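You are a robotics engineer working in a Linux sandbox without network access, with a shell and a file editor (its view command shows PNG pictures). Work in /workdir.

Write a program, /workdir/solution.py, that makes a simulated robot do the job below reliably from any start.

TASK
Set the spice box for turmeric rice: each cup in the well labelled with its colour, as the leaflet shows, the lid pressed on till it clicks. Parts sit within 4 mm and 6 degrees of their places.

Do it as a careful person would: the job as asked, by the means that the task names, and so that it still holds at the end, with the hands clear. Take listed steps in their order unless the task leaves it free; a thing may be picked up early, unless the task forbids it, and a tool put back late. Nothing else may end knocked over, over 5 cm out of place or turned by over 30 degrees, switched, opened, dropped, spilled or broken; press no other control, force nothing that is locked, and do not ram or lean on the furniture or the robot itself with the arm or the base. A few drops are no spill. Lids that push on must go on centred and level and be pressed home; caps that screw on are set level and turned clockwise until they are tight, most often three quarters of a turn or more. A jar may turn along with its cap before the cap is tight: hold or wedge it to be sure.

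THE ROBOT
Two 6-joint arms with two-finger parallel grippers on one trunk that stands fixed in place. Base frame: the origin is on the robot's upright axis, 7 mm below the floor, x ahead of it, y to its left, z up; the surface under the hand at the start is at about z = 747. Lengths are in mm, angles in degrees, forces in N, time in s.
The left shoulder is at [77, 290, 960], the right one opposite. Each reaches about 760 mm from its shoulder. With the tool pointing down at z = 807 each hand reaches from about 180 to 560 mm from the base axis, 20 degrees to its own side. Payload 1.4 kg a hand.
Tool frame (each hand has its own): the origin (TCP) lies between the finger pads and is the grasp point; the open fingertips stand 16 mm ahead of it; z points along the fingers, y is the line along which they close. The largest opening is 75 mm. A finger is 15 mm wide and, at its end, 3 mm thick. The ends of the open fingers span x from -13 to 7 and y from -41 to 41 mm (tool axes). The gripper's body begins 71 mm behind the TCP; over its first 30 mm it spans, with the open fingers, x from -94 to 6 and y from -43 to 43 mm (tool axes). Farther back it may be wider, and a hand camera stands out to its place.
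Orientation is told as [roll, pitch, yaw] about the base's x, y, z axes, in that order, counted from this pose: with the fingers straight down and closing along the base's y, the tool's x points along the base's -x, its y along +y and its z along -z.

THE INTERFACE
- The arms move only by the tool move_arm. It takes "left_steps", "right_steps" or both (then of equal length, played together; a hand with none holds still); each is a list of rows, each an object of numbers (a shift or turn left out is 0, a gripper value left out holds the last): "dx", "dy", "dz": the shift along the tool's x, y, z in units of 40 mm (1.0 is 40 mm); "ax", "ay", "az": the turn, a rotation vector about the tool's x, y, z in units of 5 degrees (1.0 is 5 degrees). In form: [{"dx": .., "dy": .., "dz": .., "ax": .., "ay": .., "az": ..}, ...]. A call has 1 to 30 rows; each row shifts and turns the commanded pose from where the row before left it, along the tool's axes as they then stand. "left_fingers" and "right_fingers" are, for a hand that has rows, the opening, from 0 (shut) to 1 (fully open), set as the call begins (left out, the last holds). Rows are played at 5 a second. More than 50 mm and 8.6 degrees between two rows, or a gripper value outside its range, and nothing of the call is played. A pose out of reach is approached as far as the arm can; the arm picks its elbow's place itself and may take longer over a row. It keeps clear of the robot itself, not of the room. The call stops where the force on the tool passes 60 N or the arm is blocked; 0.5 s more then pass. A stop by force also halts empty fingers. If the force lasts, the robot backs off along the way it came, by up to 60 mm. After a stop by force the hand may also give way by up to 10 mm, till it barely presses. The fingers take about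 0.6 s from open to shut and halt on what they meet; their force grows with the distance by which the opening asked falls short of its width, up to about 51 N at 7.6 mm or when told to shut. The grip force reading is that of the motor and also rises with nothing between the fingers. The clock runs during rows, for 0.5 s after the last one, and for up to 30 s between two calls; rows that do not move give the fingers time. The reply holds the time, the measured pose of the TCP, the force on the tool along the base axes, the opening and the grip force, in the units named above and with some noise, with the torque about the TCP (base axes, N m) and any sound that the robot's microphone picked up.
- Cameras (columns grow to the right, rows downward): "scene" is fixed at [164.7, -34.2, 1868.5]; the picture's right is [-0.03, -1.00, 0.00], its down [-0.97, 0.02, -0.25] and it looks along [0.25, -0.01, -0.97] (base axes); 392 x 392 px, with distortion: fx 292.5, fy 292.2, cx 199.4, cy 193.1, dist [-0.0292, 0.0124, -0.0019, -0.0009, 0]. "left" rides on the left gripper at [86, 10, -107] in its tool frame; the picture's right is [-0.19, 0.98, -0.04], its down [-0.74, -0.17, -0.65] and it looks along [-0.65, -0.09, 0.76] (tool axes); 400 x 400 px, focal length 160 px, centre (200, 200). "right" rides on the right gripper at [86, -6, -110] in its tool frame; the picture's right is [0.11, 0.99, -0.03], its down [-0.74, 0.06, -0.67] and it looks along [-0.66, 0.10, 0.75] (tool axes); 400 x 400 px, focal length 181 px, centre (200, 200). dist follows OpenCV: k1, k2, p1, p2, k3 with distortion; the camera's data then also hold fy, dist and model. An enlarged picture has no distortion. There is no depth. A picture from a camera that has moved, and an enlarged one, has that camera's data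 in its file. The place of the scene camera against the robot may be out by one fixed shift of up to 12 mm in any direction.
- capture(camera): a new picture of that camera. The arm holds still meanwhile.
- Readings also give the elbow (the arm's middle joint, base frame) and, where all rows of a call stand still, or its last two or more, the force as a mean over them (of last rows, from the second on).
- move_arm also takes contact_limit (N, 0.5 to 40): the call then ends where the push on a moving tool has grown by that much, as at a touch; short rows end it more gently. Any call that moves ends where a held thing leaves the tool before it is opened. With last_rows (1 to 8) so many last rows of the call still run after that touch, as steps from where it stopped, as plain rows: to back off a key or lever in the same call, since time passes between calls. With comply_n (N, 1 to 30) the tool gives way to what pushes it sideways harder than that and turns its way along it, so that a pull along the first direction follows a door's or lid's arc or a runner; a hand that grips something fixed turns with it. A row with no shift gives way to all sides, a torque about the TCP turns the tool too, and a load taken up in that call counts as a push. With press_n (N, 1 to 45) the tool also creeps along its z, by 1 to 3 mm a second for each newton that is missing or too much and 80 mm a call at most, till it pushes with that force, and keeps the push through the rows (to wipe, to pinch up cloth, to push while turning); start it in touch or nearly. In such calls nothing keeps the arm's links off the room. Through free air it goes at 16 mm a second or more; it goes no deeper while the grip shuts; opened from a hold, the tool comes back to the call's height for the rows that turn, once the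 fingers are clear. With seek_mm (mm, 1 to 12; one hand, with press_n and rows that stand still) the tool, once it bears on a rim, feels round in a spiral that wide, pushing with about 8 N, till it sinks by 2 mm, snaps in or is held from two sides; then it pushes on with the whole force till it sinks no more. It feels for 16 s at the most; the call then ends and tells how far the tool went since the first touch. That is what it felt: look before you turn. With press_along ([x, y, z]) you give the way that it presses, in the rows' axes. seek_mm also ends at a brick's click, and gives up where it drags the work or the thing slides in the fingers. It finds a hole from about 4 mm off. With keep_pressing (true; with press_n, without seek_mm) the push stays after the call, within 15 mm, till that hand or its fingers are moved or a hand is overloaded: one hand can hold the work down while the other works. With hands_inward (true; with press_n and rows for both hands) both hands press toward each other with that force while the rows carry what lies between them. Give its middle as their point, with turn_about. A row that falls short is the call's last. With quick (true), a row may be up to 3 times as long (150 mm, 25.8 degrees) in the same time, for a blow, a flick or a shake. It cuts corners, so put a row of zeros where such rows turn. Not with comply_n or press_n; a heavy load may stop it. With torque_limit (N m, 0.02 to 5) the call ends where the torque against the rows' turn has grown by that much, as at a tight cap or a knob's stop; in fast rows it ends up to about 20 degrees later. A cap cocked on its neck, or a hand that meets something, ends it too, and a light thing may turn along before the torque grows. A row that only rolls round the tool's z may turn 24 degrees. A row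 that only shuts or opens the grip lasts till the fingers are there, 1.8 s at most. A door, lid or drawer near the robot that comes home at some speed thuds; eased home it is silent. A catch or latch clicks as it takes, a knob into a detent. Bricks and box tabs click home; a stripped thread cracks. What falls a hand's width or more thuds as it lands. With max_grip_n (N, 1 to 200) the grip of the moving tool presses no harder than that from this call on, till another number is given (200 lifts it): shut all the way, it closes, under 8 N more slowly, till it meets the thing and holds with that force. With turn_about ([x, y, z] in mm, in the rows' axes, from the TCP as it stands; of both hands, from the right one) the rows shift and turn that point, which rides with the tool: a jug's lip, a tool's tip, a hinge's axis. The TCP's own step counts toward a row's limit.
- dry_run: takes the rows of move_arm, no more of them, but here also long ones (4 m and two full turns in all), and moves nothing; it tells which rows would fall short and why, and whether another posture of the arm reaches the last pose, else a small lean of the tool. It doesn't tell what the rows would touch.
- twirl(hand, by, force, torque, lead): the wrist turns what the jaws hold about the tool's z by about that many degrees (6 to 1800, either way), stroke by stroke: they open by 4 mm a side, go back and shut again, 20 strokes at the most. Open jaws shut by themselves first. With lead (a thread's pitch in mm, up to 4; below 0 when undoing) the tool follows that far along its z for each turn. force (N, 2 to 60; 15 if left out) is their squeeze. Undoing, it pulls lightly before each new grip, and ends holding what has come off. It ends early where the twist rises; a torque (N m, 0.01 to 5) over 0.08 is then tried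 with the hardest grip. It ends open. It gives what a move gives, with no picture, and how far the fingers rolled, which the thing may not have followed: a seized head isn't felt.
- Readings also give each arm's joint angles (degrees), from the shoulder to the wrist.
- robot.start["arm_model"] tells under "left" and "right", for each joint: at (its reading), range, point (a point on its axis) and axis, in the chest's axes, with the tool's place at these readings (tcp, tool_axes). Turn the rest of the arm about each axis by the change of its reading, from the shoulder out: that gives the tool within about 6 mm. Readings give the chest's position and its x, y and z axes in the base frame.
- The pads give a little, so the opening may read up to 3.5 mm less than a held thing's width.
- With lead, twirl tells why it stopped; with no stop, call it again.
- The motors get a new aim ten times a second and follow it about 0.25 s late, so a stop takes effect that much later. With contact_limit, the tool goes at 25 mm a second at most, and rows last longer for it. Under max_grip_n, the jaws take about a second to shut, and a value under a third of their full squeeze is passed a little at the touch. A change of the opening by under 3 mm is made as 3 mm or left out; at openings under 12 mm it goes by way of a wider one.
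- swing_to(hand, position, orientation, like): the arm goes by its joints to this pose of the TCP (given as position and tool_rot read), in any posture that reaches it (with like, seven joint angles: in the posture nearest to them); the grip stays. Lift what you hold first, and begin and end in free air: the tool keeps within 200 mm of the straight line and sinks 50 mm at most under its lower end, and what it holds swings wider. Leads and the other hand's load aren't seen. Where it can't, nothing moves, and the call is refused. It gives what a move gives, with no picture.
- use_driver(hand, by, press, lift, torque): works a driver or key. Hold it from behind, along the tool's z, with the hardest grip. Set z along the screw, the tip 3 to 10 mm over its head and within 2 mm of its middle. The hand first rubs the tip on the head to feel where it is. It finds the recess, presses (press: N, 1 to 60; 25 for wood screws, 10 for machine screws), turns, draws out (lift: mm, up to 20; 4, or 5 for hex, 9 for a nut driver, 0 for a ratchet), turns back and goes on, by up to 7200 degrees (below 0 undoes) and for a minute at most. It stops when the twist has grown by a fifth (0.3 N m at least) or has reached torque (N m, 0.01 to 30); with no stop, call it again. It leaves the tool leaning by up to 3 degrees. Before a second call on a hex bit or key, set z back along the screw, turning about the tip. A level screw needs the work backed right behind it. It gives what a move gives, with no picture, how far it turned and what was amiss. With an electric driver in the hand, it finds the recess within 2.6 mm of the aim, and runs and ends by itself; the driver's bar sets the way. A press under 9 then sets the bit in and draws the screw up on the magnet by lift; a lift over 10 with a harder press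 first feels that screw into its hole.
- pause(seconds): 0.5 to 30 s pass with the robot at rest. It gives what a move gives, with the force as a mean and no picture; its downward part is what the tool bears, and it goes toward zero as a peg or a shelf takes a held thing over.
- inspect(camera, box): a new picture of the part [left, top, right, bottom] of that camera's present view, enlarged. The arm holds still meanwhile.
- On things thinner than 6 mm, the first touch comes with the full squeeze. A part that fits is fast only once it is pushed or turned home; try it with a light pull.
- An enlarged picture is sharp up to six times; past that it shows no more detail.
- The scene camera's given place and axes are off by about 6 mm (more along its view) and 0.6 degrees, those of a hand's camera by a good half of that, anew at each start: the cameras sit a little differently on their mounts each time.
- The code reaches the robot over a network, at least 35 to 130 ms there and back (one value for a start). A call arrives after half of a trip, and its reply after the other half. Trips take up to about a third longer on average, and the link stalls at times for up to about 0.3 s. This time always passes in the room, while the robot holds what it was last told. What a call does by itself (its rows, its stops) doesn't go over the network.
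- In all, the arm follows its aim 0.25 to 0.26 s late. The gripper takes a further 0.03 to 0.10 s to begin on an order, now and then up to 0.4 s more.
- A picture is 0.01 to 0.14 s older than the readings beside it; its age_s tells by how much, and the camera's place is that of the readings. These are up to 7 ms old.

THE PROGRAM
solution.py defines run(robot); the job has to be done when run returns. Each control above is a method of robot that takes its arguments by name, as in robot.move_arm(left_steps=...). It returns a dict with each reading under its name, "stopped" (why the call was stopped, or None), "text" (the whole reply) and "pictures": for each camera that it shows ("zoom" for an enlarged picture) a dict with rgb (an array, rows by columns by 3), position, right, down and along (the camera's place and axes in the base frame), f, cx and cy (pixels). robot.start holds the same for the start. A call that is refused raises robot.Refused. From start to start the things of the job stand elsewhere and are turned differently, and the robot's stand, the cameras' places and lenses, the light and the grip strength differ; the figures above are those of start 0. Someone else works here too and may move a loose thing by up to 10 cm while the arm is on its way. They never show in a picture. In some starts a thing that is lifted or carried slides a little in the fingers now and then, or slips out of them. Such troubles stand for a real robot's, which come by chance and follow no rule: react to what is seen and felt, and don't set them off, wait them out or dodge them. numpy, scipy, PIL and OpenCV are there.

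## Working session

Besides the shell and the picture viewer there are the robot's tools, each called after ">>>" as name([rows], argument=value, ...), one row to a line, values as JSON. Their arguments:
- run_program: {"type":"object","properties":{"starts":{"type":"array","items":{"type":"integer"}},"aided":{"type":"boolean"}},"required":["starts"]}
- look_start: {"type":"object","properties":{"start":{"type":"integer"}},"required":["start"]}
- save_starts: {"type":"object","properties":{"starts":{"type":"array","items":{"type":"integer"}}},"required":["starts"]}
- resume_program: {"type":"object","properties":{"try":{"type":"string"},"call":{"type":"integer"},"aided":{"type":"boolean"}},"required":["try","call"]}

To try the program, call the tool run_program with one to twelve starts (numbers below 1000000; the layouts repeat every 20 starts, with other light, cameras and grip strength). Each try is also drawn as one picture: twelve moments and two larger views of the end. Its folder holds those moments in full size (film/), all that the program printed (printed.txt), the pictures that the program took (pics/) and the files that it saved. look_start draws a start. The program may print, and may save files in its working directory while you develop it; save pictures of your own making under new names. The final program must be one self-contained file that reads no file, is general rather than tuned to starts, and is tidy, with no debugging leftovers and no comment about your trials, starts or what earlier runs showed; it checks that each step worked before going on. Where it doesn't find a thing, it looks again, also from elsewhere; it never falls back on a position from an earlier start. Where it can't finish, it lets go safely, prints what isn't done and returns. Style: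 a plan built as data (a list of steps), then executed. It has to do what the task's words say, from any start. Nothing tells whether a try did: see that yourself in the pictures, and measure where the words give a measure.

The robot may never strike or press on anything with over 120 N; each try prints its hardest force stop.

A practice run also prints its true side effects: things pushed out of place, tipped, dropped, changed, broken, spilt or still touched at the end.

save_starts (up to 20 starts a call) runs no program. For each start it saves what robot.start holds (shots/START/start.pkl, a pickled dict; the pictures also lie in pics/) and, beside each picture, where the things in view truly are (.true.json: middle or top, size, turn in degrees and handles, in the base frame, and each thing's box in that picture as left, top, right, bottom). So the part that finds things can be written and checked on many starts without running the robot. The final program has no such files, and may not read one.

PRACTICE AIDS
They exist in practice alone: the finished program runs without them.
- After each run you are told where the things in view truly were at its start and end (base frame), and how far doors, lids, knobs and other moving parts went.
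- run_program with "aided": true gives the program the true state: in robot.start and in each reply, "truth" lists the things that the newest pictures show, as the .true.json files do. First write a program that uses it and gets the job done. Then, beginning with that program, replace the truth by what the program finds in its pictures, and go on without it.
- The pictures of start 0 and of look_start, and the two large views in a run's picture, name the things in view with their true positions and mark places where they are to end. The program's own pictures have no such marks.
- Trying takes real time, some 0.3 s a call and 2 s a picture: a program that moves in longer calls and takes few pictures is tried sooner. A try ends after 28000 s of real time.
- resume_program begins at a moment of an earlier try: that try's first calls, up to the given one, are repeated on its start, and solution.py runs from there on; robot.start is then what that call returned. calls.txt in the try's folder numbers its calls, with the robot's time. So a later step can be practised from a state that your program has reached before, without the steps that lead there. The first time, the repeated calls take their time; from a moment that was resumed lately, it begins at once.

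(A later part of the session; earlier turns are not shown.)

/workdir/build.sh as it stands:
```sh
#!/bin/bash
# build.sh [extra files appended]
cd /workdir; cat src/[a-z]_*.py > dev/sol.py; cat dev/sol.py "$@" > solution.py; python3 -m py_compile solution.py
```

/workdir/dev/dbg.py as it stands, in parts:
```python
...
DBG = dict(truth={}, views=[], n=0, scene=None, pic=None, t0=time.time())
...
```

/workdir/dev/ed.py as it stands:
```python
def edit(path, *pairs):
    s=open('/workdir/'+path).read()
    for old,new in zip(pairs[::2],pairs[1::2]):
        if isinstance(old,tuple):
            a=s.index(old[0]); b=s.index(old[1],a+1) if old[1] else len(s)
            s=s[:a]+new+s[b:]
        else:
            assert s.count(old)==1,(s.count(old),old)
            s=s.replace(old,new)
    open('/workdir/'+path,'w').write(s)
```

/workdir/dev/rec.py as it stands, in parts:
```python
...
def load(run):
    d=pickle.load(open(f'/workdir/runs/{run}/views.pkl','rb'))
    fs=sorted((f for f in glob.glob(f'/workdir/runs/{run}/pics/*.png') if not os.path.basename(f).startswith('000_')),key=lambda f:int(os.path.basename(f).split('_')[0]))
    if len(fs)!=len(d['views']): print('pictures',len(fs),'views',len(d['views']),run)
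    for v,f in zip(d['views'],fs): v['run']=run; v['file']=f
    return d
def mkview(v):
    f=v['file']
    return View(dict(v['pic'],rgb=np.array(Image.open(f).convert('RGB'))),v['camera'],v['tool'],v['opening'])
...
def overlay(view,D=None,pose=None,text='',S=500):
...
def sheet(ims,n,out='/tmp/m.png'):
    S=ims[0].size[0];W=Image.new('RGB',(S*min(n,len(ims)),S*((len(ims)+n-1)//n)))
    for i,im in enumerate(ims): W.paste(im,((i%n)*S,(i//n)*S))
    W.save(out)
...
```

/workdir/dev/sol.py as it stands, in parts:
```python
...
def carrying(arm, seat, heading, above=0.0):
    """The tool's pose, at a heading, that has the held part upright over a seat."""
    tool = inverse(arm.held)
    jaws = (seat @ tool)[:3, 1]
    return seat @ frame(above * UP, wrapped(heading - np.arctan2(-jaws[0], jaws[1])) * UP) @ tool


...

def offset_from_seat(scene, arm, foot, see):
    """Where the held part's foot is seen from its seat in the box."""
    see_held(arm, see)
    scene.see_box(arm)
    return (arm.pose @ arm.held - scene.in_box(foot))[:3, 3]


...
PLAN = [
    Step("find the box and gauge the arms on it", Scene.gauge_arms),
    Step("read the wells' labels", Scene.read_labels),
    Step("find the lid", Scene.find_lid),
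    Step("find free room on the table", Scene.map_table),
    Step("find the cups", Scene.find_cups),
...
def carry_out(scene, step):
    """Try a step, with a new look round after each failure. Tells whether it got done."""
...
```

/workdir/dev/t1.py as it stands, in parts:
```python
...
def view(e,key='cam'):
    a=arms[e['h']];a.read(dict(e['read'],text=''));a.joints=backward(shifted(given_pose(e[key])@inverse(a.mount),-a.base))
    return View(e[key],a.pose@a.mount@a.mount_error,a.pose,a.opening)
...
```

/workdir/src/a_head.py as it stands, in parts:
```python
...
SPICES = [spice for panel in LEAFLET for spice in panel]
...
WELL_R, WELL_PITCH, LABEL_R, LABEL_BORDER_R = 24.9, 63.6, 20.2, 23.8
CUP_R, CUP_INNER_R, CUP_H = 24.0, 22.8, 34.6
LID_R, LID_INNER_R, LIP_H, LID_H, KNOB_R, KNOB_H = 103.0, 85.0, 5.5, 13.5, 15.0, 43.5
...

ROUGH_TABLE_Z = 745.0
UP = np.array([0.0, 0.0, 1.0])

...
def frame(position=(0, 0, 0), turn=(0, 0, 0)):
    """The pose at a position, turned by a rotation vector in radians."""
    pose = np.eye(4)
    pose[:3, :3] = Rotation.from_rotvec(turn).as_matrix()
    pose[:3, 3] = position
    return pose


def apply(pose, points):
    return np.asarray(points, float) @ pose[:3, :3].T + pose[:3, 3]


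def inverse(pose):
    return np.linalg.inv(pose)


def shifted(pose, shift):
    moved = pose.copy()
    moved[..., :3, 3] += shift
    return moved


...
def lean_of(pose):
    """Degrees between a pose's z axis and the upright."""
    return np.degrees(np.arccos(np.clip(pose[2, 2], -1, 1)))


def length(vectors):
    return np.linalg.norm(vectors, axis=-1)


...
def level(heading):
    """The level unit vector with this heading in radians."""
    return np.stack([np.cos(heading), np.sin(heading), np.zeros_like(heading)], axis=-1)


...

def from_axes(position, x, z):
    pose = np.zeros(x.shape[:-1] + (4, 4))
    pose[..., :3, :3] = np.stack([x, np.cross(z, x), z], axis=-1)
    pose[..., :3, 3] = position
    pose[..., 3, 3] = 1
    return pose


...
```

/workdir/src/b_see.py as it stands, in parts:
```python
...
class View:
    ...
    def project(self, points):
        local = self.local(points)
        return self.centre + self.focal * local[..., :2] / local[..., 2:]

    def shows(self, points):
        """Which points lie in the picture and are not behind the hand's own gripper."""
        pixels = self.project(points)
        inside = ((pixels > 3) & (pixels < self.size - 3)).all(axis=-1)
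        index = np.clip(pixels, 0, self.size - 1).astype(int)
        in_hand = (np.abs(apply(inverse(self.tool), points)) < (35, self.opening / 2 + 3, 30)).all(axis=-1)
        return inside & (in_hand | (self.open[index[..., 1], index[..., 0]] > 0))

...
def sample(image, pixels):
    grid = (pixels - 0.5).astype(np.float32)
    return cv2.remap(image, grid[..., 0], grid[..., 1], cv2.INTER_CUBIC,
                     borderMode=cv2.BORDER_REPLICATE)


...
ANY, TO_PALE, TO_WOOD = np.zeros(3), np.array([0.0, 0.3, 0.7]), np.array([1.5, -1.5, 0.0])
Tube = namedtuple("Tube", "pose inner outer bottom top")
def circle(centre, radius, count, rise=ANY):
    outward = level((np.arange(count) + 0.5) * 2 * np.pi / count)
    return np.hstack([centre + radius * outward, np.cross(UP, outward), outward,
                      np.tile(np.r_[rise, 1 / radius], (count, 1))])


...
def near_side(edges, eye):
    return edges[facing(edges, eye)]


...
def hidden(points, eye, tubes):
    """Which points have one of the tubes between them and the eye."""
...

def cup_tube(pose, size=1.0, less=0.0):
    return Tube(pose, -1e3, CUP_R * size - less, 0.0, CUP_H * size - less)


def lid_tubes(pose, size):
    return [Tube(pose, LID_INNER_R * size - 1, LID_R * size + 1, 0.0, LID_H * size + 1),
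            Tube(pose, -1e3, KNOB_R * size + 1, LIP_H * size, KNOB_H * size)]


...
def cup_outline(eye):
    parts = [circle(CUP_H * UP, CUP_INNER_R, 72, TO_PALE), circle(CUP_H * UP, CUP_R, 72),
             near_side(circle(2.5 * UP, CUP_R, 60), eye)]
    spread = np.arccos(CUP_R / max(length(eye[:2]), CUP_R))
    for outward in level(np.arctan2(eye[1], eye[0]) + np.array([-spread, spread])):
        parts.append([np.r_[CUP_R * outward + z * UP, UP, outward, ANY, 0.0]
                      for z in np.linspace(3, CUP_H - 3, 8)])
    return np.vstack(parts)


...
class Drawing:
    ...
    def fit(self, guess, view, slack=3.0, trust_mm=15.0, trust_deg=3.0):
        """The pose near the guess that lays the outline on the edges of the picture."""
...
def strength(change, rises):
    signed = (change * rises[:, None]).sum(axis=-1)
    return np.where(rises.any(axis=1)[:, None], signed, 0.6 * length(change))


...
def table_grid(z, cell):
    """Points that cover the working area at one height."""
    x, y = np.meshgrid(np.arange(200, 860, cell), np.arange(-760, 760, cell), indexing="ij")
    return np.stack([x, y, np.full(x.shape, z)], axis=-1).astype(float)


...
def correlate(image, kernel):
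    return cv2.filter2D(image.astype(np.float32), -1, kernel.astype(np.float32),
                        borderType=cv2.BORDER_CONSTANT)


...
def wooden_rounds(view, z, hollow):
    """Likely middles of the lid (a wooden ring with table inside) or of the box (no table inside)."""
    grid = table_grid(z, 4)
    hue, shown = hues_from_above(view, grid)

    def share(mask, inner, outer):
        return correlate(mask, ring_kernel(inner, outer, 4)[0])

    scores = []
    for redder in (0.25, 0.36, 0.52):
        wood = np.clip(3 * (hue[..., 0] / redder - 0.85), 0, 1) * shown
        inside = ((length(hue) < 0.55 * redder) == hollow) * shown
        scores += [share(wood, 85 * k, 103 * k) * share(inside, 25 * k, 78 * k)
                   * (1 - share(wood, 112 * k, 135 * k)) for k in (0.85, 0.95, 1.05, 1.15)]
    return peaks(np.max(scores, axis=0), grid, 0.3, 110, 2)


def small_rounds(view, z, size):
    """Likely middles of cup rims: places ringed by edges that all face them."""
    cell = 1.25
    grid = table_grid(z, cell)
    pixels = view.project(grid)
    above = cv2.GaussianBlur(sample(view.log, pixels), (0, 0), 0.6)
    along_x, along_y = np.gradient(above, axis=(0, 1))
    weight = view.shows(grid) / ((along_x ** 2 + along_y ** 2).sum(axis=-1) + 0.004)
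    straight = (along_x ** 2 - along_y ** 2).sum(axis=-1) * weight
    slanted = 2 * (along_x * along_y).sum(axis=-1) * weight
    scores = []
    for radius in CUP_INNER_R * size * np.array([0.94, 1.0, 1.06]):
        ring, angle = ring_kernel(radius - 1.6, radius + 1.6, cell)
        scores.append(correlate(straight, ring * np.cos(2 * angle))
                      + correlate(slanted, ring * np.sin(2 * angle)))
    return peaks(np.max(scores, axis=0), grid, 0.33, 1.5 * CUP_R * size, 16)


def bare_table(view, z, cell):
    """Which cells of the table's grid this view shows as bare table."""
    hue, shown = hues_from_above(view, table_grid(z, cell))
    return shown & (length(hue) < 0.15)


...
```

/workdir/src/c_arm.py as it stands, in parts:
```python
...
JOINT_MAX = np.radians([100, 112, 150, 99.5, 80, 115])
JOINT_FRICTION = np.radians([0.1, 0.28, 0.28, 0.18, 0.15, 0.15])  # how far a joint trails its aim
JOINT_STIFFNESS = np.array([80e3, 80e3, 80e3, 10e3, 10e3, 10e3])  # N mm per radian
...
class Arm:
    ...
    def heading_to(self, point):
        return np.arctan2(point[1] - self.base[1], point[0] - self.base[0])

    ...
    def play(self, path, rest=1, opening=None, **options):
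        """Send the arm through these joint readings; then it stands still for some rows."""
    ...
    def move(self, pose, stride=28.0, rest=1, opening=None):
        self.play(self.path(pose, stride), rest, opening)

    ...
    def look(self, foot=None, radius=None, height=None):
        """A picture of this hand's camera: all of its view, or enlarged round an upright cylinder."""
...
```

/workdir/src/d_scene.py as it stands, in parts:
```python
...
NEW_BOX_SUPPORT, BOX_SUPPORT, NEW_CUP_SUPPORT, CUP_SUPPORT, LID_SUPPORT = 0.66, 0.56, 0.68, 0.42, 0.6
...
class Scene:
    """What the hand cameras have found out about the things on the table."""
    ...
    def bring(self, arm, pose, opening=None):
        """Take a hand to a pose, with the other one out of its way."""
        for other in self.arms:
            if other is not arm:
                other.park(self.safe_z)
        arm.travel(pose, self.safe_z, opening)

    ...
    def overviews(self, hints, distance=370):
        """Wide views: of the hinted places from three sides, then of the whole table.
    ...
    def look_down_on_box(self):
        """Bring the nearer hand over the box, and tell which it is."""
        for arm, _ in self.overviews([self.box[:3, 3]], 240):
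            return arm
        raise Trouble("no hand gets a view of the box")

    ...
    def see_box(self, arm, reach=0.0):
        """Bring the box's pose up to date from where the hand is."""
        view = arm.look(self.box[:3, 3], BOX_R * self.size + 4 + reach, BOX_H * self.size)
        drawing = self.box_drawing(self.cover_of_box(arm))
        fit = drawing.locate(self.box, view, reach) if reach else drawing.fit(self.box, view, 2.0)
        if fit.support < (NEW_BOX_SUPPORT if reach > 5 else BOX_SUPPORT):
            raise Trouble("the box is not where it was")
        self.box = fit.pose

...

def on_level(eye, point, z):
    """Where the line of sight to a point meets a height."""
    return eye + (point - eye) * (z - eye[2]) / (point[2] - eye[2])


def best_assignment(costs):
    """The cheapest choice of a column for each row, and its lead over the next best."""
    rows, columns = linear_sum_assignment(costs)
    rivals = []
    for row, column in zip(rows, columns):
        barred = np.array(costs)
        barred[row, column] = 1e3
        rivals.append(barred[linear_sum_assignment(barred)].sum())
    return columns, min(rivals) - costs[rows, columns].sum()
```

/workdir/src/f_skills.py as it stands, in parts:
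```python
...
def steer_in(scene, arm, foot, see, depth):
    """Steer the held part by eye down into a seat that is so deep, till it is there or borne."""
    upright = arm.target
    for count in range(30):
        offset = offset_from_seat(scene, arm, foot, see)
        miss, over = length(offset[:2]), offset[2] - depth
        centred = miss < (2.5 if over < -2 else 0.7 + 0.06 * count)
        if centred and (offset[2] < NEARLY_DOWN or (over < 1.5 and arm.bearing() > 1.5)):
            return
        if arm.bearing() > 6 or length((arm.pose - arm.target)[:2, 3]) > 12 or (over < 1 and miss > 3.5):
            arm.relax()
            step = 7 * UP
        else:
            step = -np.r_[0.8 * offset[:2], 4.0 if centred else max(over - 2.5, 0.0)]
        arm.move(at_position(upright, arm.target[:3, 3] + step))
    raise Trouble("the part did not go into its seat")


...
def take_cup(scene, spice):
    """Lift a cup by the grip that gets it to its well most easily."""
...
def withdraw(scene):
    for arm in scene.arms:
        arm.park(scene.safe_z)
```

```bash
cd /workdir && awk '/>> steer_in/{c++} c==1 && /offset_from_seat/' runs/019_start116/log.txt | sed 's/  */ /g; s/offset_from_seat//' | head -28; for r in 100:475 105:282 113:536; do s=${r%:*}; n=${r#*:}; dev/L 019_start$s $((n-8)) $((n+14)) | grep -E "TRUTH|REPLY" | cut -c1-200; done; cd dev; python3 rec.py 2 400 019_start116 815 019_start106 53
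```

```text
[117]  [ 1.48 1.25 20.28] lag [-0.9 -0.8 -1.2]
[120]  [-1.24 2.04 14.93] lag [ 0.3 -0.9 0.2]
[123]  [ 2.69 0.19 16.19] lag [-1.7 -0.4 -1.1]
[126]  [-0.72 1.5 14.85] lag [-0.8 -1.5 -0.1]
[129]  [ 2.75 -1.22 15.97] lag [-2.9 -0.1 -1. ]
[132]  [-3.42 1.49 17.04] lag [ 0.2 -2. -2.1]
[135]  [ 1.59 -1.01 16.67] lag [-1.5 -0.9 -2.5]
[138]  [-1.9 1. 13.38] lag [ 0.5 -1.3 0.5]
[141]  [ 2.8 -1.38 15.64] lag [-2.6 -0.3 -2. ]
[144]  [-2.42 0.94 11.75] lag [ 0.1 -1.2 1.5]
[147]  [ 2.57 -1.63 14.3 ] lag [-2.4 -0. -0.6]
[150]  [-2.7 0.82 12.12] lag [-0.2 -2. 1.2]
[153]  [ 1.36 -0.9 15.32] lag [-1.9 -1.4 -1.6]
[156]  [-2.27 0.86 11.77] lag [ 0.4 -2.6 1.7]
[159]  [ 3.15 -1.51 15.71] lag [-2.5 -1. -1.6]
[162]  [-2.65 1.18 12.13] lag [-0. -2.4 1.4]
[165]  [ 2.59 -0.8 14.98] lag [-2.5 -1.2 -1.2]
[168]  [-2.6 1.5 14.48] lag [ 0.4 -1.6 -0.7]
[171]  [ 2.66 -0.94 15.39] lag [-2.4 -0.8 -1.5]
[174]  [-2.67 1.59 12.32] lag [ 0.8 -2.4 1.3]
[177]  [ 2.53 -1.1 12.96] lag [-1.9 -0.7 0.8]
[180]  [-1.65 0.81 12.18] lag [ 0.2 -1.3 1.3]
[183]  [-0.55 0.2 10.44] lag [ 0.1 -1.6 -0.1]
[186]  [ 0.53 -0.25 7.74] lag [-0.4 -1.4 -1.2]
[189]  [ 0.64 -0.27 3.91] lag [-1. -1.2 -1.5]
[192]  [-0.36 0.21 -0.15] lag [-0.3 -1.1 -1.3]
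[195]  [-0.33 0.14 -0.09] lag [-0.3 -0.7 0.1]
[474] TRUTH cumin cup [479.0, -237.0, 817.0] tilt 1 yaw 161.0
[475] REPLY move_arm stopped in row 3 (right hand): the held thing left the tool; the commanded pose is now the measured one ['sto
[479] TRUTH cumin cup [460.0, -213.0, 770.0] tilt 0 yaw 160.0
[280] TRUTH curry leaf cup [572.0, -382.0, 799.0] tilt 0 yaw 126.0
[282] REPLY move_arm stopped in row 8 (right hand): the held thing left the tool; the commanded pose is now the measured one ['sto
[286] TRUTH curry leaf cup [554.0, -236.0, 754.0] tilt 0 yaw 146.0
[534] TRUTH peanut cup [495.0, -295.0, 796.0] tilt 1 yaw 45.0
[536] REPLY move_arm stopped in row 7 (right hand): the held thing left the tool; the commanded pose is now the measured one ['sto
[541] TRUTH peanut cup [424.0, -165.0, 755.0] tilt 0 yaw 58.0
```

View /tmp/m.png

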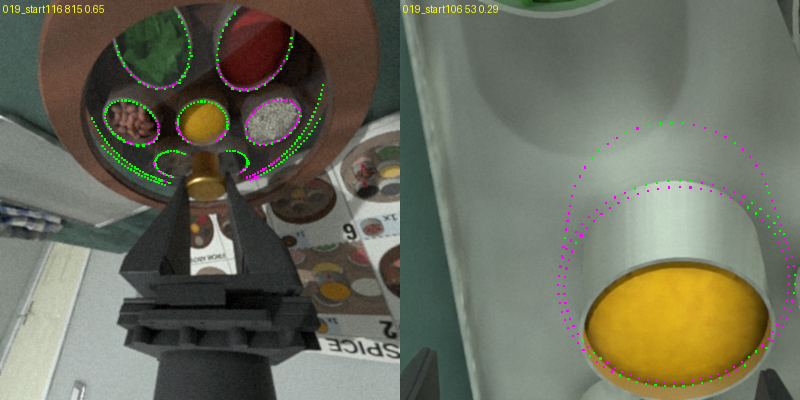

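```bash
cd /workdir/dev && cat > t14.py <<'E'
from rec import *
for f in sorted(glob.glob(f'/workdir/runs/{sys.argv[1]}*/views.pkl')):
    P=pickle.load(open(f,'rb'))['plays'];out={}
    for a,b in zip(P,P[1:]):
        if 'steer_in' in a['who'] and 'steer_in' in b['who']:
            da,db=(np.sign(p['aim']-p['goal']-p['trim']) for p in (a,b))
            moved=(b['joints']-a['joints'])*db>np.radians(.08)
            fr=((b['aim']-b['joints'])-(a['aim']-a['joints']))*db/2
            out.setdefault(a['arm'],[]).append(np.where((da!=db)&moved,np.degrees(fr),np.nan))
    print(f.split('/')[-2],*[(k,len(v),np.nanmedian(v,0)) for k,v in out.items()])
E
python3 t14.py 019 2>/dev/null | sed 's/array//g'; cd ..; for f in runs/01[89]*/log.txt; do awk '/>> fit_lid/{c=1} c && /see_box/{for(i=1;i<=NF;i++) if($i=="sup"){split($(i+1),a,"/"); if(m==""||a[1]<m)m=a[1]; if(first=="")first=a[1]}} END{printf "%s/%s ", first, m}' $f; done; echo; for f in runs/01[89]*/log.txt; do awk '/>> fit_lid/{c=1} !c && /see_box/{for(i=1;i<=NF;i++) if($i=="sup"){split($(i+1),a,"/"); if(m==""||a[1]<m)m=a[1]}} END{printf "%s ", m}' $f; done; echo;  for f in runs/01[89]*/log.txt; do awk '/ see_lid/{for(i=1;i<=NF;i++) if($i=="sup"){split($(i+1),a,"/"); if(m==""||a[1]<m)m=a[1]}} END{printf "%s ", m}' $f; done; echo; for f in runs/01[89]*/log.txt; do awk '/ see_cup cup/{for(i=1;i<=NF;i++) if($i=="sup"){split($(i+1),a,"/"); if(m==""||a[1]<m)m=a[1]}} END{printf "%s ", m}' $f; done
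```

```text
019_start100 ('left', 43, ([ nan, 0.25, 0.07, 0.09, 0.04, 0.08])) ('right', 14, ([0.06, 0.38, 0.04, 0.19, 0.12,  nan]))
019_start101 ('right', 59, ([ 0.05,  0.24, -0.16,  0.17,  0.06,  0.07])) ('left', 3, ([0.06,  nan,  nan,  nan,  nan,  nan]))
019_start102 ('right', 19, ([ 0.05,  0.39,  0.09,  0.03,  0.08, -0.02])) ('left', 34, ([0.07, 0.23, 0.15, 0.04, 0.04, 0.13]))
019_start103 ('right', 26, ([  nan,  0.24, -0.07,  0.16,  0.11,  0.13])) ('left', 25, ([0.01, 0.24, 0.16, 0.11, 0.05, 0.06]))
019_start104 ('left', 47, ([0.01, 0.2 , 0.05, 0.12,  nan, 0.1 ])) ('right', 6, ([ 0.06,  0.2 , -0.03,   nan,   nan,  0.07]))
019_start105 ('right', 71, ([ 0.05,  0.16, -0.13,  0.19,  0.09,  0.06])) ('left', 2, ([nan, nan, nan, nan, nan, nan]))
019_start106 ('left', 53, ([0.04, 0.24, 0.01, 0.21, 0.11, 0.05])) ('right', 4, ([ nan,  nan, 0.08,  nan,  nan,  nan]))
019_start107 ('left', 33, ([0.04, 0.25, 0.24, 0.22, 0.08, 0.05])) ('right', 6, ([ 0.04,   nan, -0.01,   nan,   nan,   nan]))
019_start109 ('right', 12, ([0.03, 0.12, 0.09, 0.19, 0.09,  nan])) ('left', 31, ([ 0.04,  0.25, -0.02,  0.19,  0.11,   nan]))
019_start110 ('right', 48, ([ 0.03,  0.23, -0.03,  0.04, -0.01,  0.12])) ('left', 18, ([0.02, 0.14, 0.06, 0.1 , 0.06, 0.07]))
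019_start113 ('left', 38, ([0.02, 0.23, 0.04, 0.07, 0.12, 0.08])) ('right', 5, ([0.06,  nan,  nan,  nan,  nan, 0.13]))
019_start116 ('left', 84, ([ 0.04,  0.22, -0.02,  0.15,  0.1 ,  0.05])) ('right', 6, ([ 0.07,  0.26, -0.25,  0.4 ,   nan,  0.04]))
0.94/0.72 1.00/0.88 0.94/0.89 0.95/0.83 0.79/0.76 0.91/0.81 0.94/0.83 0.90/0.81 0.86/0.76 0.93/0.83 0.89/0.78 0.92/0.83 0.95/0.85 0.99/0.91 0.95/0.92 0.98/0.83 0.91/0.81 0.91/0.84 0.95/0.92 0.65/0.65 
0.78 0.87 0.79 0.83 0.76 0.82 0.79 0.79 0.75 0.85 0.79 0.81 0.79 0.86 0.83 0.93 0.87 0.86 0.87 0.75 
0.82 0.93 0.88 0.84 0.89 0.81 0.80 0.86 0.97 0.90 0.90 0.91 0.90 0.95 0.83 0.74 0.94 0.75 0.80 0.83 
0.61 0.66 0.60 0.63 0.52 0.55 0.58 0.54 0.66 0.54 0.63 0.57 0.70 0.61 0.59 0.70 0.58 0.63 0.56 0.53 
```

```bash
cd /workdir/dev && python3 - <<'E'
from ed import edit
edit('src/c_arm.py','[0.1, 0.28, 0.28, 0.18, 0.15, 0.15]','[0.03, 0.2, 0.05, 0.1, 0.06, 0.05]')
edit('src/d_scene.py','''        if fit.support < (NEW_BOX_SUPPORT if reach > 5 else BOX_SUPPORT):
''','''        if fit.support < np.interp(length((fit.pose - self.box)[:3, 3]), (2, 12), (BOX_SUPPORT, NEW_BOX_SUPPORT)):
''')
edit('src/f_skills.py','0.8 * offset[:2]','0.7 * offset[:2]')
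E
cat > e10.py <<'E'

def _run(robot):
    scene = Scene(robot)
    for step in PLAN[:5]: carry_out(scene, step)
    rng = np.random.default_rng(int(abs(scene.box[0, 3]) * 100))
    for k, spice in enumerate(SPICES):
        try:
            take_cup(scene, spice)
            arm = scene.holder
            if k < 2:
                other = scene.loose[SPICES[5 + k]][:3, 3]; p = other + rng.uniform(10, 45) * level(rng.uniform(0, 7))
            else:
                p = scene.box[:3, 3] + rng.uniform(40, 125) * level(arm.heading_to(scene.box[:3, 3]) + np.pi + (k - 4) * 0.7)
            pose = carrying(arm, frame(np.r_[p[:2], scene.table_z + 72 * scene.size]), arm.heading_to(p))
            scene.bring(arm, pose)
            arm.play([], 3, 75.0, max_grip_n=200); arm.held = None
            del scene.loose[spice]
            arm.move(shifted(arm.target, 60 * UP)); arm.look()
            t = DBG['now'].get(spice + ' cup', {})
            print(spice, 'r %.0f' % length((p - (other if k < 2 else scene.box[:3, 3]))[:2]), 'z', t.get('centre', [0, 0, 0])[2] - round(scene.table_z), 'tilt', t.get('tilt'))
        except Trouble as t:
            print(spice, t)
            for a in scene.arms: a.held = None
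    scene.look_down_on_box()
    withdraw(scene)
E
cd .. && ./build.sh dev/dbg.py dev/e10.py
```

```text
(no output)
```

>>> run_program(starts=[102,103,109], aided=true)

```text
start 102: the program ran to its end; ended at 304 s after 241 calls; force stops 0; side effects: none; picture: runs/020_start102/film.png
truly, at the start (base frame, mm): spice box middle [435.0, 93.0, 761.0], turned -62.0 degrees; turmeric cup middle [646.0, -194.0, 756.0], turned -19.0 degrees; mustard seed cup middle [476.0, -271.0, 756.0], turned 10.0 degrees; urad dal cup middle [537.0, -192.0, 756.0], turned 111.0 degrees; chilli powder cup middle [455.0, -209.0, 756.0], turned 156.0 degrees; curry leaf cup middle [573.0, -252.0, 756.0], turned -37.0 degrees; peanut cup middle [423.0, -130.0, 756.0], turned 93.0 degrees; cumin cup middle [575.0, -61.0, 756.0], turned -117.0 degrees; spice box lid middle [488.0, 387.0, 757.0], turned 97.0 degrees; napkin middle [537.0, -447.0, 757.0], its own corners [[536.0, -428.0, 734.0], [534.0, -547.0, 742.0], [572.0, -560.0, 734.0], [603.0, -324.0, 734.0]], 30% lying open
truly, at the end (base frame, mm): spice box middle [435.0, 93.0, 761.0], turned -62.0 degrees; turmeric cup middle [607.0, -159.0, 764.0], turned 8.0 degrees; mustard seed cup middle [376.0, 128.0, 774.0], turned 88.0 degrees; urad dal cup middle [360.0, -207.0, 760.0], turned 140.0 degrees; chilli powder cup middle [285.0, -98.0, 753.0], turned 68.0 degrees; curry leaf cup middle [373.0, 60.0, 776.0], turned 84.0 degrees; peanut cup middle [495.0, 56.0, 776.0], turned -153.0 degrees; cumin cup middle [426.0, 58.0, 780.0], turned -103.0 degrees; spice box lid middle [488.0, 387.0, 757.0], turned 97.0 degrees; napkin middle [537.0, -447.0, 757.0], its own corners [[536.0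, -428.0, 734.0], [534.0, -547.0, 742.0], [572.0, -560.0, 734.0], [603.0, -324.0, 734.0]], 30% lying open; spice cup tray middle [539.0, -163.0, 739.0], turned -70.0 degrees
turmeric r 45 z 30.0 tilt 90
urad dal r 30 z 26.0 tilt 90
mustard seed r 59 z 41.0 tilt 34
curry leaf r 107 z 42.0 tilt 71
chilli powder r 110 z 19.0 tilt 180
cumin r 41 z 46.0 tilt 0
peanut r 81 z 42.0 tilt 100

start 103: the program ran to its end; ended at 250 s after 192 calls; force stops 0; side effects: none; picture: runs/020_start103/film.png
truly, at the start (base frame, mm): spice box middle [470.0, 71.0, 762.0], turned -51.0 degrees; turmeric cup middle [580.0, -331.0, 758.0], turned -173.0 degrees; mustard seed cup middle [505.0, -219.0, 758.0], turned -24.0 degrees; urad dal cup middle [439.0, -225.0, 758.0], turned -94.0 degrees; chilli powder cup middle [440.0, -306.0, 758.0], turned 11.0 degrees; curry leaf cup middle [469.0, -145.0, 758.0], turned 53.0 degrees; peanut cup middle [599.0, -174.0, 758.0], turned 144.0 degrees; cumin cup middle [507.0, -293.0, 758.0], turned 84.0 degrees; spice box lid middle [569.0, 380.0, 758.0], turned -102.0 degrees; napkin middle [490.0, -523.0, 759.0], its own corners [[492.0, -504.0, 736.0], [472.0, -622.0, 744.0], [507.0, -641.0, 736.0], [574.0, -412.0, 736.0]], 30% lying open; spice cup tray middle [528.0, -230.0, 742.0], turned -101.0 degrees
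truly, at the end (base frame, mm): spice box middle [470.0, 71.0, 762.0], turned -51.0 degrees; turmeric cup middle [446.0, -242.0, 765.0], turned 35.0 degrees; mustard seed cup middle [353.0, 133.0, 754.0], turned -19.0 degrees; urad dal cup middle [529.0, -158.0, 765.0], turned -19.0 degrees; chilli powder cup middle [441.0, -306.0, 758.0], turned 11.0 degrees; curry leaf cup middle [425.0, 67.0, 780.0], turned 79.0 degrees; peanut cup middle [523.0, -12.0, 806.0], turned 161.0 degrees; cumin cup middle [466.0, -64.0, 764.0], turned 134.0 degrees; spice box lid middle [569.0, 380.0, 758.0], turned -102.0 degrees; napkin middle [490.0, -523.0, 759.0], its own corners [[492.0, -504.0, 736.0], [472.0, -622.0, 744.0], [507.0, -641.0, 736.0], [574.0, -412.0, 736.0]], 30% lying open; spice cup tray middle [528.0, -230.0, 742.0], turned -101.0 degrees
turmeric r 17 z 29.0 tilt 90
urad dal r 17 z 29.0 tilt 90
mustard seed r 108 z 18.0 tilt 0
curry leaf r 44 z 44.0 tilt 0
chilli powder the fingers did not get round the part
cumin r 113 z 28.0 tilt 45
peanut r 99 z 70.0 tilt 0

start 109: the program ran to its end; ended at 244 s after 172 calls; force stops 0; side effects: none; picture: runs/020_start109/film.png
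truly, at the start (base frame, mm): spice box middle [514.0, 54.0, 773.0], turned -109.0 degrees; turmeric cup middle [542.0, -288.0, 769.0], turned 85.0 degrees; mustard seed cup middle [473.0, -307.0, 769.0], turned 117.0 degrees; urad dal cup middle [463.0, -205.0, 769.0], turned -20.0 degrees; chilli powder cup middle [475.0, -390.0, 769.0], turned -177.0 degrees; curry leaf cup middle [640.0, -192.0, 769.0], turned -24.0 degrees; peanut cup middle [577.0, -360.0, 769.0], turned -15.0 degrees; cumin cup middle [651.0, -357.0, 769.0], turned -76.0 degrees; spice box lid middle [595.0, 390.0, 770.0], turned -26.0 degrees; napkin middle [514.0, -554.0, 771.0], its own corners [[518.0, -536.0, 748.0], [492.0, -652.0, 756.0], [527.0, -672.0, 748.0], [604.0, -447.0, 748.0]], 30% lying open
truly, at the end (base frame, mm): spice box middle [514.0, 54.0, 773.0], turned -109.0 degrees; turmeric cup middle [666.0, -312.0, 776.0], turned 2.0 degrees; mustard seed cup middle [498.0, 121.0, 789.0], turned 139.0 degrees; urad dal cup middle [524.0, -353.0, 769.0], turned -9.0 degrees; chilli powder cup middle [466.0, 11.0, 777.0], turned -78.0 degrees; curry leaf cup middle [453.0, 75.0, 777.0], turned -4.0 degrees; peanut cup middle [607.0, -297.0, 769.0], turned -40.0 degrees; cumin cup middle [646.0, -384.0, 769.0], turned -77.0 degrees; spice box lid middle [595.0, 390.0, 770.0], turned -26.0 degrees; napkin middle [514.0, -554.0, 771.0], its own corners [[518.0, -536.0, 748.0], [492.0, -652.0, 756.0], [527.0, -672.0, 748.0], [604.0, -447.0, 748.0]], 30% lying open; spice cup tray middle [561.0, -291.0, 753.0], turned -90.0 degrees
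turmeric r 28 z 57.0 tilt 0
urad dal r 38 z 22.0 tilt 180
mustard seed r 51 z 42.0 tilt 122
curry leaf r 50 z 44.0 tilt 0
chilli powder r 88 z 30.0 tilt 0
cumin the cup is not where it was
peanut the cup is not where it was
```

```bash
cd /workdir/dev && python3 - <<'E'
from rec import *
ims=[]
for r in ('020_start102','020_start103','020_start109'):
    v=load(r)['views'][-1]; ims.append(overlay(mkview(v),text=r,S=500))
sheet(ims,3)
print(v['truth']['turmeric cup'])
E
```

```text
{'name': 'turmeric cup', 'centre': [666.0, -312.0, 776.0], 'size': [49.0, 49.0, 35.0], 'yaw': 2.0, 'tilt': 90, 'foot_top_z': [741.0, 811.0]}
```

View /tmp/m.png

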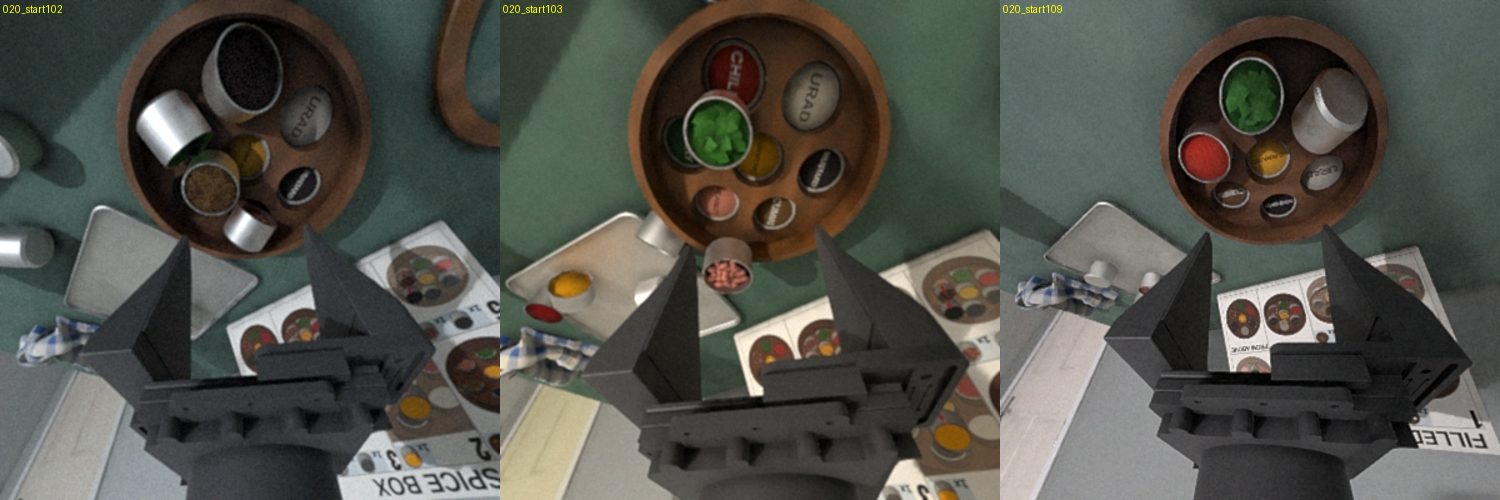

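```bash
cd /workdir/dev && cp -r ../src ../src_bak_0104b && python3 - <<'E'
from ed import edit
edit('src/a_head.py','ROUGH_TABLE_Z = 745.0\n','FALLEN = 15.0  # degrees of lean from which a cup no longer stands\nROUGH_TABLE_Z = 745.0\n',
'def from_axes(','''def on_level(eye, points, z):
    """Where the lines of sight to some points meet a height."""
    return eye + (points - eye) * (z - eye[2]) / (points[..., 2:] - eye[2])


def from_axes(''')
edit('src/b_see.py',
('def cup_tube','def lid_tubes'),'''def cup_middle(pose, size):
    return apply(pose, CUP_H / 2 * size * UP)


def cup_tube(pose, size=1.0, less=0.0):
    if lean_of(pose) > FALLEN:
        radius = np.hypot(CUP_R, CUP_H / 2) * size
        return Tube(frame(cup_middle(pose, size)), -1e3, radius, -radius, radius)
    return Tube(pose, -1e3, CUP_R * size - less, min(less, 0.0), CUP_H * size - less)


''',
'''    parts = [circle(CUP_H * UP, CUP_INNER_R, 72, TO_PALE), circle(CUP_H * UP, CUP_R, 72),
             near_side(circle(2.5 * UP, CUP_R, 60), eye)]
''','''    rim, heel = circle(CUP_H * UP, CUP_R, 72), circle(CUP_BEVEL * UP, CUP_R, 60)
    if eye[2] > CUP_H:
        parts = [circle(CUP_H * UP, CUP_INNER_R, 72, TO_PALE), rim, near_side(heel, eye)]
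    else:
        sole = circle(0 * UP, CUP_R - CUP_BEVEL, 60)
        parts = [near_side(rim, eye), near_side(heel, eye), sole if eye[2] < 0 else near_side(sole, eye)]
''',
('def small_rounds','    scores = []\n    for radius'),'''def edge_field(view, grid):
    """How the edges run at each grid point: cosine and sine of twice their angle, by their strength."""
    above = cv2.GaussianBlur(sample(view.log, view.project(grid)), (0, 0), 0.6)
    along_x, along_y = np.gradient(above, axis=(0, 1))
    weight = view.shows(grid) / ((along_x ** 2 + along_y ** 2).sum(axis=-1) + 0.004)
    return (along_x ** 2 - along_y ** 2).sum(axis=-1) * weight, 2 * (along_x * along_y).sum(axis=-1) * weight


def small_rounds(view, z, size):
    """Likely middles of cup rims: places ringed by edges that all face them."""
    cell = 1.25
    grid = table_grid(z, cell)
    straight, slanted = edge_field(view, grid)
''',
'def bare_table(','''def cup_shapes(view, place, size, known):
    """Scores and poses of what may be a cup lying any way round, with its middle level with a place."""
    cell = 1.5
    grid = place + cell * np.mgrid[-60:61, -60:61, :1][..., 0].transpose(1, 2, 0)
    beyond = on_level(view.eye, grid, place[2] - 2 * CUP_H).reshape(-1, 3)
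    fields = np.array(edge_field(view, grid)) * ~hidden(beyond, view.eye, known).reshape(grid.shape[:2])
    found = []
    for lean in np.radians(np.arange(0, 181, 15)):
        for heading in np.linspace(0, 2 * np.pi, 1 + int(24 * np.sin(lean)), endpoint=False):
            pose = frame(place, lean * level(heading)) @ frame(-CUP_H / 2 * size * UP)
            rows = cup_outline(apply(inverse(pose), view.eye) / size)
            here, on = (on_level(view.eye, apply(pose, size * rows[:, :3] + mm * rows[:, 3:6]), place[2])
                        for mm in (0, 0.1))
            twice = 2 * np.arctan2((on - here)[:, 0], -(on - here)[:, 1])
            cells = np.clip(np.round((here - place)[:, :2] / cell), -35, 35).astype(int) + 35
            score = 0
            for field, values in zip(fields, (np.cos(twice), np.sin(twice))):
                kernel = np.zeros((71, 71))
                np.add.at(kernel, tuple(cells.T), values / len(rows))
                score = score + correlate(field, kernel)
            best = grid[np.unravel_index(score.argmax(), score.shape)]
            found.append((score.max(), shifted(pose, best - place)))
    return found


def bare_table(''')
edit('src/a_head.py','CUP_R, CUP_INNER_R, CUP_H = 24.0, 22.8, 34.6','CUP_R, CUP_INNER_R, CUP_H, CUP_BEVEL = 24.0, 22.8, 34.6, 2.5')
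edit('src/d_scene.py',('def on_level','def best_assignment'),'')
edit('dev/e10.py','''            t = DBG['now'].get(spice + ' cup', {})
''','''            t = DBG['truth'].get(spice + ' cup', {})
            for _ in range(2):
                c = np.array(DBG['truth'][spice + ' cup']['centre']); c = np.r_[c[:2] + rng.uniform(-30, 30, 2), scene.table_z]
                a, _ = next(scene.overviews([c], 260)); v = a.look(c, 80, 60); v.rec['tile'] = c; v.rec['spice'] = spice; v.rec['box'] = scene.box
''')
E
cd .. && ./build.sh dev/dbg.py dev/e10.py
```

```text
(no output)
```

>>> run_program(starts=[102,103,109,105], aided=true)

```text
start 102: the program ran to its end; ended at 365 s after 280 calls; force stops 0; side effects: none; picture: runs/021_start102/film.png
truly, at the start (base frame, mm): spice box middle [435.0, 93.0, 761.0], turned -62.0 degrees; turmeric cup middle [646.0, -194.0, 756.0], turned -19.0 degrees; mustard seed cup middle [476.0, -271.0, 756.0], turned 10.0 degrees; urad dal cup middle [537.0, -192.0, 756.0], turned 111.0 degrees; chilli powder cup middle [455.0, -209.0, 756.0], turned 156.0 degrees; curry leaf cup middle [573.0, -252.0, 756.0], turned -37.0 degrees; peanut cup middle [423.0, -130.0, 756.0], turned 93.0 degrees; cumin cup middle [575.0, -61.0, 756.0], turned -117.0 degrees; spice box lid middle [488.0, 387.0, 757.0], turned 97.0 degrees; napkin middle [537.0, -447.0, 757.0], its own corners [[536.0, -428.0, 734.0], [534.0, -547.0, 742.0], [572.0, -560.0, 734.0], [603.0, -324.0, 734.0]], 30% lying open
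truly, at the end (base frame, mm): spice box middle [435.0, 93.0, 761.0], turned -62.0 degrees; turmeric cup middle [675.0, -27.0, 760.0], turned -177.0 degrees; mustard seed cup middle [374.0, 128.0, 776.0], turned 103.0 degrees; urad dal cup middle [652.0, -184.0, 764.0], turned -28.0 degrees; chilli powder cup middle [436.0, 94.0, 765.0], turned 83.0 degrees; curry leaf cup middle [293.0, 87.0, 753.0], turned 61.0 degrees; peanut cup middle [493.0, 56.0, 776.0], turned 122.0 degrees; cumin cup middle [433.0, 23.0, 774.0], turned -105.0 degrees; spice box lid middle [488.0, 387.0, 757.0], turned 97.0 degrees; napkin middle [537.0, -447.0, 757.0], its own corners [[536.0, -428.0, 734.0], [534.0, -547.0, 742.0], [572.0, -560.0, 734.0], [603.0, -324.0, 734.0]], 30% lying open; spice cup tray middle [539.0, -163.0, 739.0], turned -70.0 degrees
turmeric r 35 z 26.0 tilt 90
urad dal r 28 z 30.0 tilt 90
mustard seed r 77 z 42.0 tilt 38
curry leaf r 120 z 19.0 tilt 0
chilli powder r 85 z 31.0 tilt 180
cumin r 67 z 40.0 tilt 27
peanut r 70 z 42.0 tilt 95

start 103: the program ran to its end; ended at 313 s after 246 calls; force stops 0; side effects: none; picture: runs/021_start103/film.png
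truly, at the start (base frame, mm): spice box middle [470.0, 71.0, 762.0], turned -51.0 degrees; turmeric cup middle [580.0, -331.0, 758.0], turned -173.0 degrees; mustard seed cup middle [505.0, -219.0, 758.0], turned -24.0 degrees; urad dal cup middle [439.0, -225.0, 758.0], turned -94.0 degrees; chilli powder cup middle [440.0, -306.0, 758.0], turned 11.0 degrees; curry leaf cup middle [469.0, -145.0, 758.0], turned 53.0 degrees; peanut cup middle [599.0, -174.0, 758.0], turned 144.0 degrees; cumin cup middle [507.0, -293.0, 758.0], turned 84.0 degrees; spice box lid middle [569.0, 380.0, 758.0], turned -102.0 degrees; napkin middle [490.0, -523.0, 759.0], its own corners [[492.0, -504.0, 736.0], [472.0, -622.0, 744.0], [507.0, -641.0, 736.0], [574.0, -412.0, 736.0]], 30% lying open; spice cup tray middle [528.0, -230.0, 742.0], turned -101.0 degrees
truly, at the end (base frame, mm): spice box middle [470.0, 71.0, 762.0], turned -51.0 degrees; turmeric cup middle [469.0, -240.0, 765.0], turned -151.0 degrees; mustard seed cup middle [334.0, 142.0, 754.0], turned -2.0 degrees; urad dal cup middle [557.0, -262.0, 765.0], turned 8.0 degrees; chilli powder cup middle [419.0, 27.0, 776.0], turned 54.0 degrees; curry leaf cup middle [460.0, 84.0, 780.0], turned 99.0 degrees; peanut cup middle [495.0, 32.0, 780.0], turned 168.0 degrees; cumin cup middle [457.0, -32.0, 806.0], turned 118.0 degrees; spice box lid middle [569.0, 380.0, 758.0], turned -102.0 degrees; napkin middle [490.0, -523.0, 759.0], its own corners [[492.0, -504.0, 736.0], [472.0, -622.0, 744.0], [507.0, -641.0, 736.0], [574.0, -412.0, 736.0]], 30% lying open; spice cup tray middle [528.0, -230.0, 742.0], turned -101.0 degrees
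turmeric r 26 z 29.0 tilt 90
urad dal r 28 z 29.0 tilt 90
mustard seed r 112 z 18.0 tilt 0
curry leaf r 82 z 44.0 tilt 180
chilli powder r 57 z 40.0 tilt 38
cumin r 104 z 70.0 tilt 0
peanut r 48 z 44.0 tilt 0

start 109: the program ran to its end; ended at 339 s after 254 calls; force stops 0; side effects: none; picture: runs/021_start109/film.png
truly, at the start (base frame, mm): spice box middle [514.0, 54.0, 773.0], turned -109.0 degrees; turmeric cup middle [542.0, -288.0, 769.0], turned 85.0 degrees; mustard seed cup middle [473.0, -307.0, 769.0], turned 117.0 degrees; urad dal cup middle [463.0, -205.0, 769.0], turned -20.0 degrees; chilli powder cup middle [475.0, -390.0, 769.0], turned -177.0 degrees; curry leaf cup middle [640.0, -192.0, 769.0], turned -24.0 degrees; peanut cup middle [577.0, -360.0, 769.0], turned -15.0 degrees; cumin cup middle [651.0, -357.0, 769.0], turned -76.0 degrees; spice box lid middle [595.0, 390.0, 770.0], turned -26.0 degrees; napkin middle [514.0, -554.0, 771.0], its own corners [[518.0, -536.0, 748.0], [492.0, -652.0, 756.0], [527.0, -672.0, 748.0], [604.0, -447.0, 748.0]], 30% lying open
truly, at the end (base frame, mm): spice box middle [514.0, 54.0, 773.0], turned -109.0 degrees; turmeric cup middle [587.0, -292.0, 776.0], turned 41.0 degrees; mustard seed cup middle [454.0, 75.0, 777.0], turned 160.0 degrees; urad dal cup middle [529.0, -272.0, 776.0], turned 83.0 degrees; chilli powder cup middle [467.0, 12.0, 789.0], turned 46.0 degrees; curry leaf cup middle [219.0, 162.0, 772.0], turned -147.0 degrees; peanut cup middle [525.0, -10.0, 777.0], turned -51.0 degrees; cumin cup middle [480.0, -119.0, 765.0], turned 7.0 degrees; spice box lid middle [595.0, 390.0, 770.0], turned -26.0 degrees; napkin middle [514.0, -554.0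, 771.0], its own corners [[518.0, -536.0, 748.0], [492.0, -652.0, 756.0], [527.0, -672.0, 748.0], [604.0, -447.0, 748.0]], 30% lying open; spice cup tray middle [561.0, -291.0, 753.0], turned -90.0 degrees
turmeric r 28 z 28.0 tilt 90
urad dal r 30 z 28.0 tilt 90
mustard seed r 41 z 43.0 tilt 0
curry leaf r 104 z 24.0 tilt 90
chilli powder r 90 z 41.0 tilt 140
cumin r 123 z 17.0 tilt 180
peanut r 65 z 29.0 tilt 180

start 105: the program ran to its end; ended at 290 s after 223 calls; force stops 0; side effects: spice turmeric was dropped, not set down; picture: runs/021_start105/film.png
truly, at the start (base frame, mm): spice box middle [466.0, 34.0, 758.0], turned -38.0 degrees; turmeric cup middle [513.0, -267.0, 754.0], turned 57.0 degrees; mustard seed cup middle [512.0, -349.0, 754.0], turned 67.0 degrees; urad dal cup middle [421.0, -277.0, 754.0], turned -39.0 degrees; chilli powder cup middle [412.0, -196.0, 754.0], turned -21.0 degrees; curry leaf cup middle [570.0, -381.0, 754.0], turned 126.0 degrees; peanut cup middle [565.0, -189.0, 754.0], turned 33.0 degrees; cumin cup middle [396.0, -341.0, 754.0], turned 115.0 degrees; spice box lid middle [561.0, 341.0, 755.0], turned 62.0 degrees; napkin middle [424.0, -537.0, 756.0], its own corners [[428.0, -518.0, 734.0], [395.0, -633.0, 742.0], [428.0, -655.0, 734.0], [520.0, -436.0, 734.0]], 30% lying open; spice cup tray middle [498.0, -273.0, 739.0], turned -94.0 degrees
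truly, at the end (base frame, mm): spice box middle [466.0, 33.0, 758.0], turned -38.0 degrees; turmeric cup middle [474.0, -378.0, 754.0], turned 110.0 degrees; mustard seed cup middle [420.0, 77.0, 775.0], turned 119.0 degrees; urad dal cup middle [560.0, -177.0, 754.0], turned -39.0 degrees; chilli powder cup middle [425.0, -15.0, 771.0], turned -94.0 degrees; curry leaf cup middle [395.0, 29.0, 775.0], turned -121.0 degrees; peanut cup middle [558.0, -239.0, 754.0], turned 42.0 degrees; cumin cup middle [488.0, -25.0, 771.0], turned 80.0 degrees; spice box lid middle [561.0, 341.0, 755.0], turned 62.0 degrees; napkin middle [424.0, -537.0, 756.0], its own corners [[428.0, -518.0, 734.0], [395.0, -633.0, 742.0], [428.0, -655.0, 734.0], [520.0, -436.0, 734.0]], 30% lying open; spice cup tray middle [498.0, -273.0, 739.0], turned -94.0 degrees
turmeric r 40 z 20.0 tilt 180
urad dal r 12 z 55.0 tilt 0
mustard seed r 66 z 41.0 tilt 0
curry leaf r 48 z 41.0 tilt 180
chilli powder r 55 z 38.0 tilt 42
cumin r 73 z 37.0 tilt 79
peanut the cup is not where it was
```

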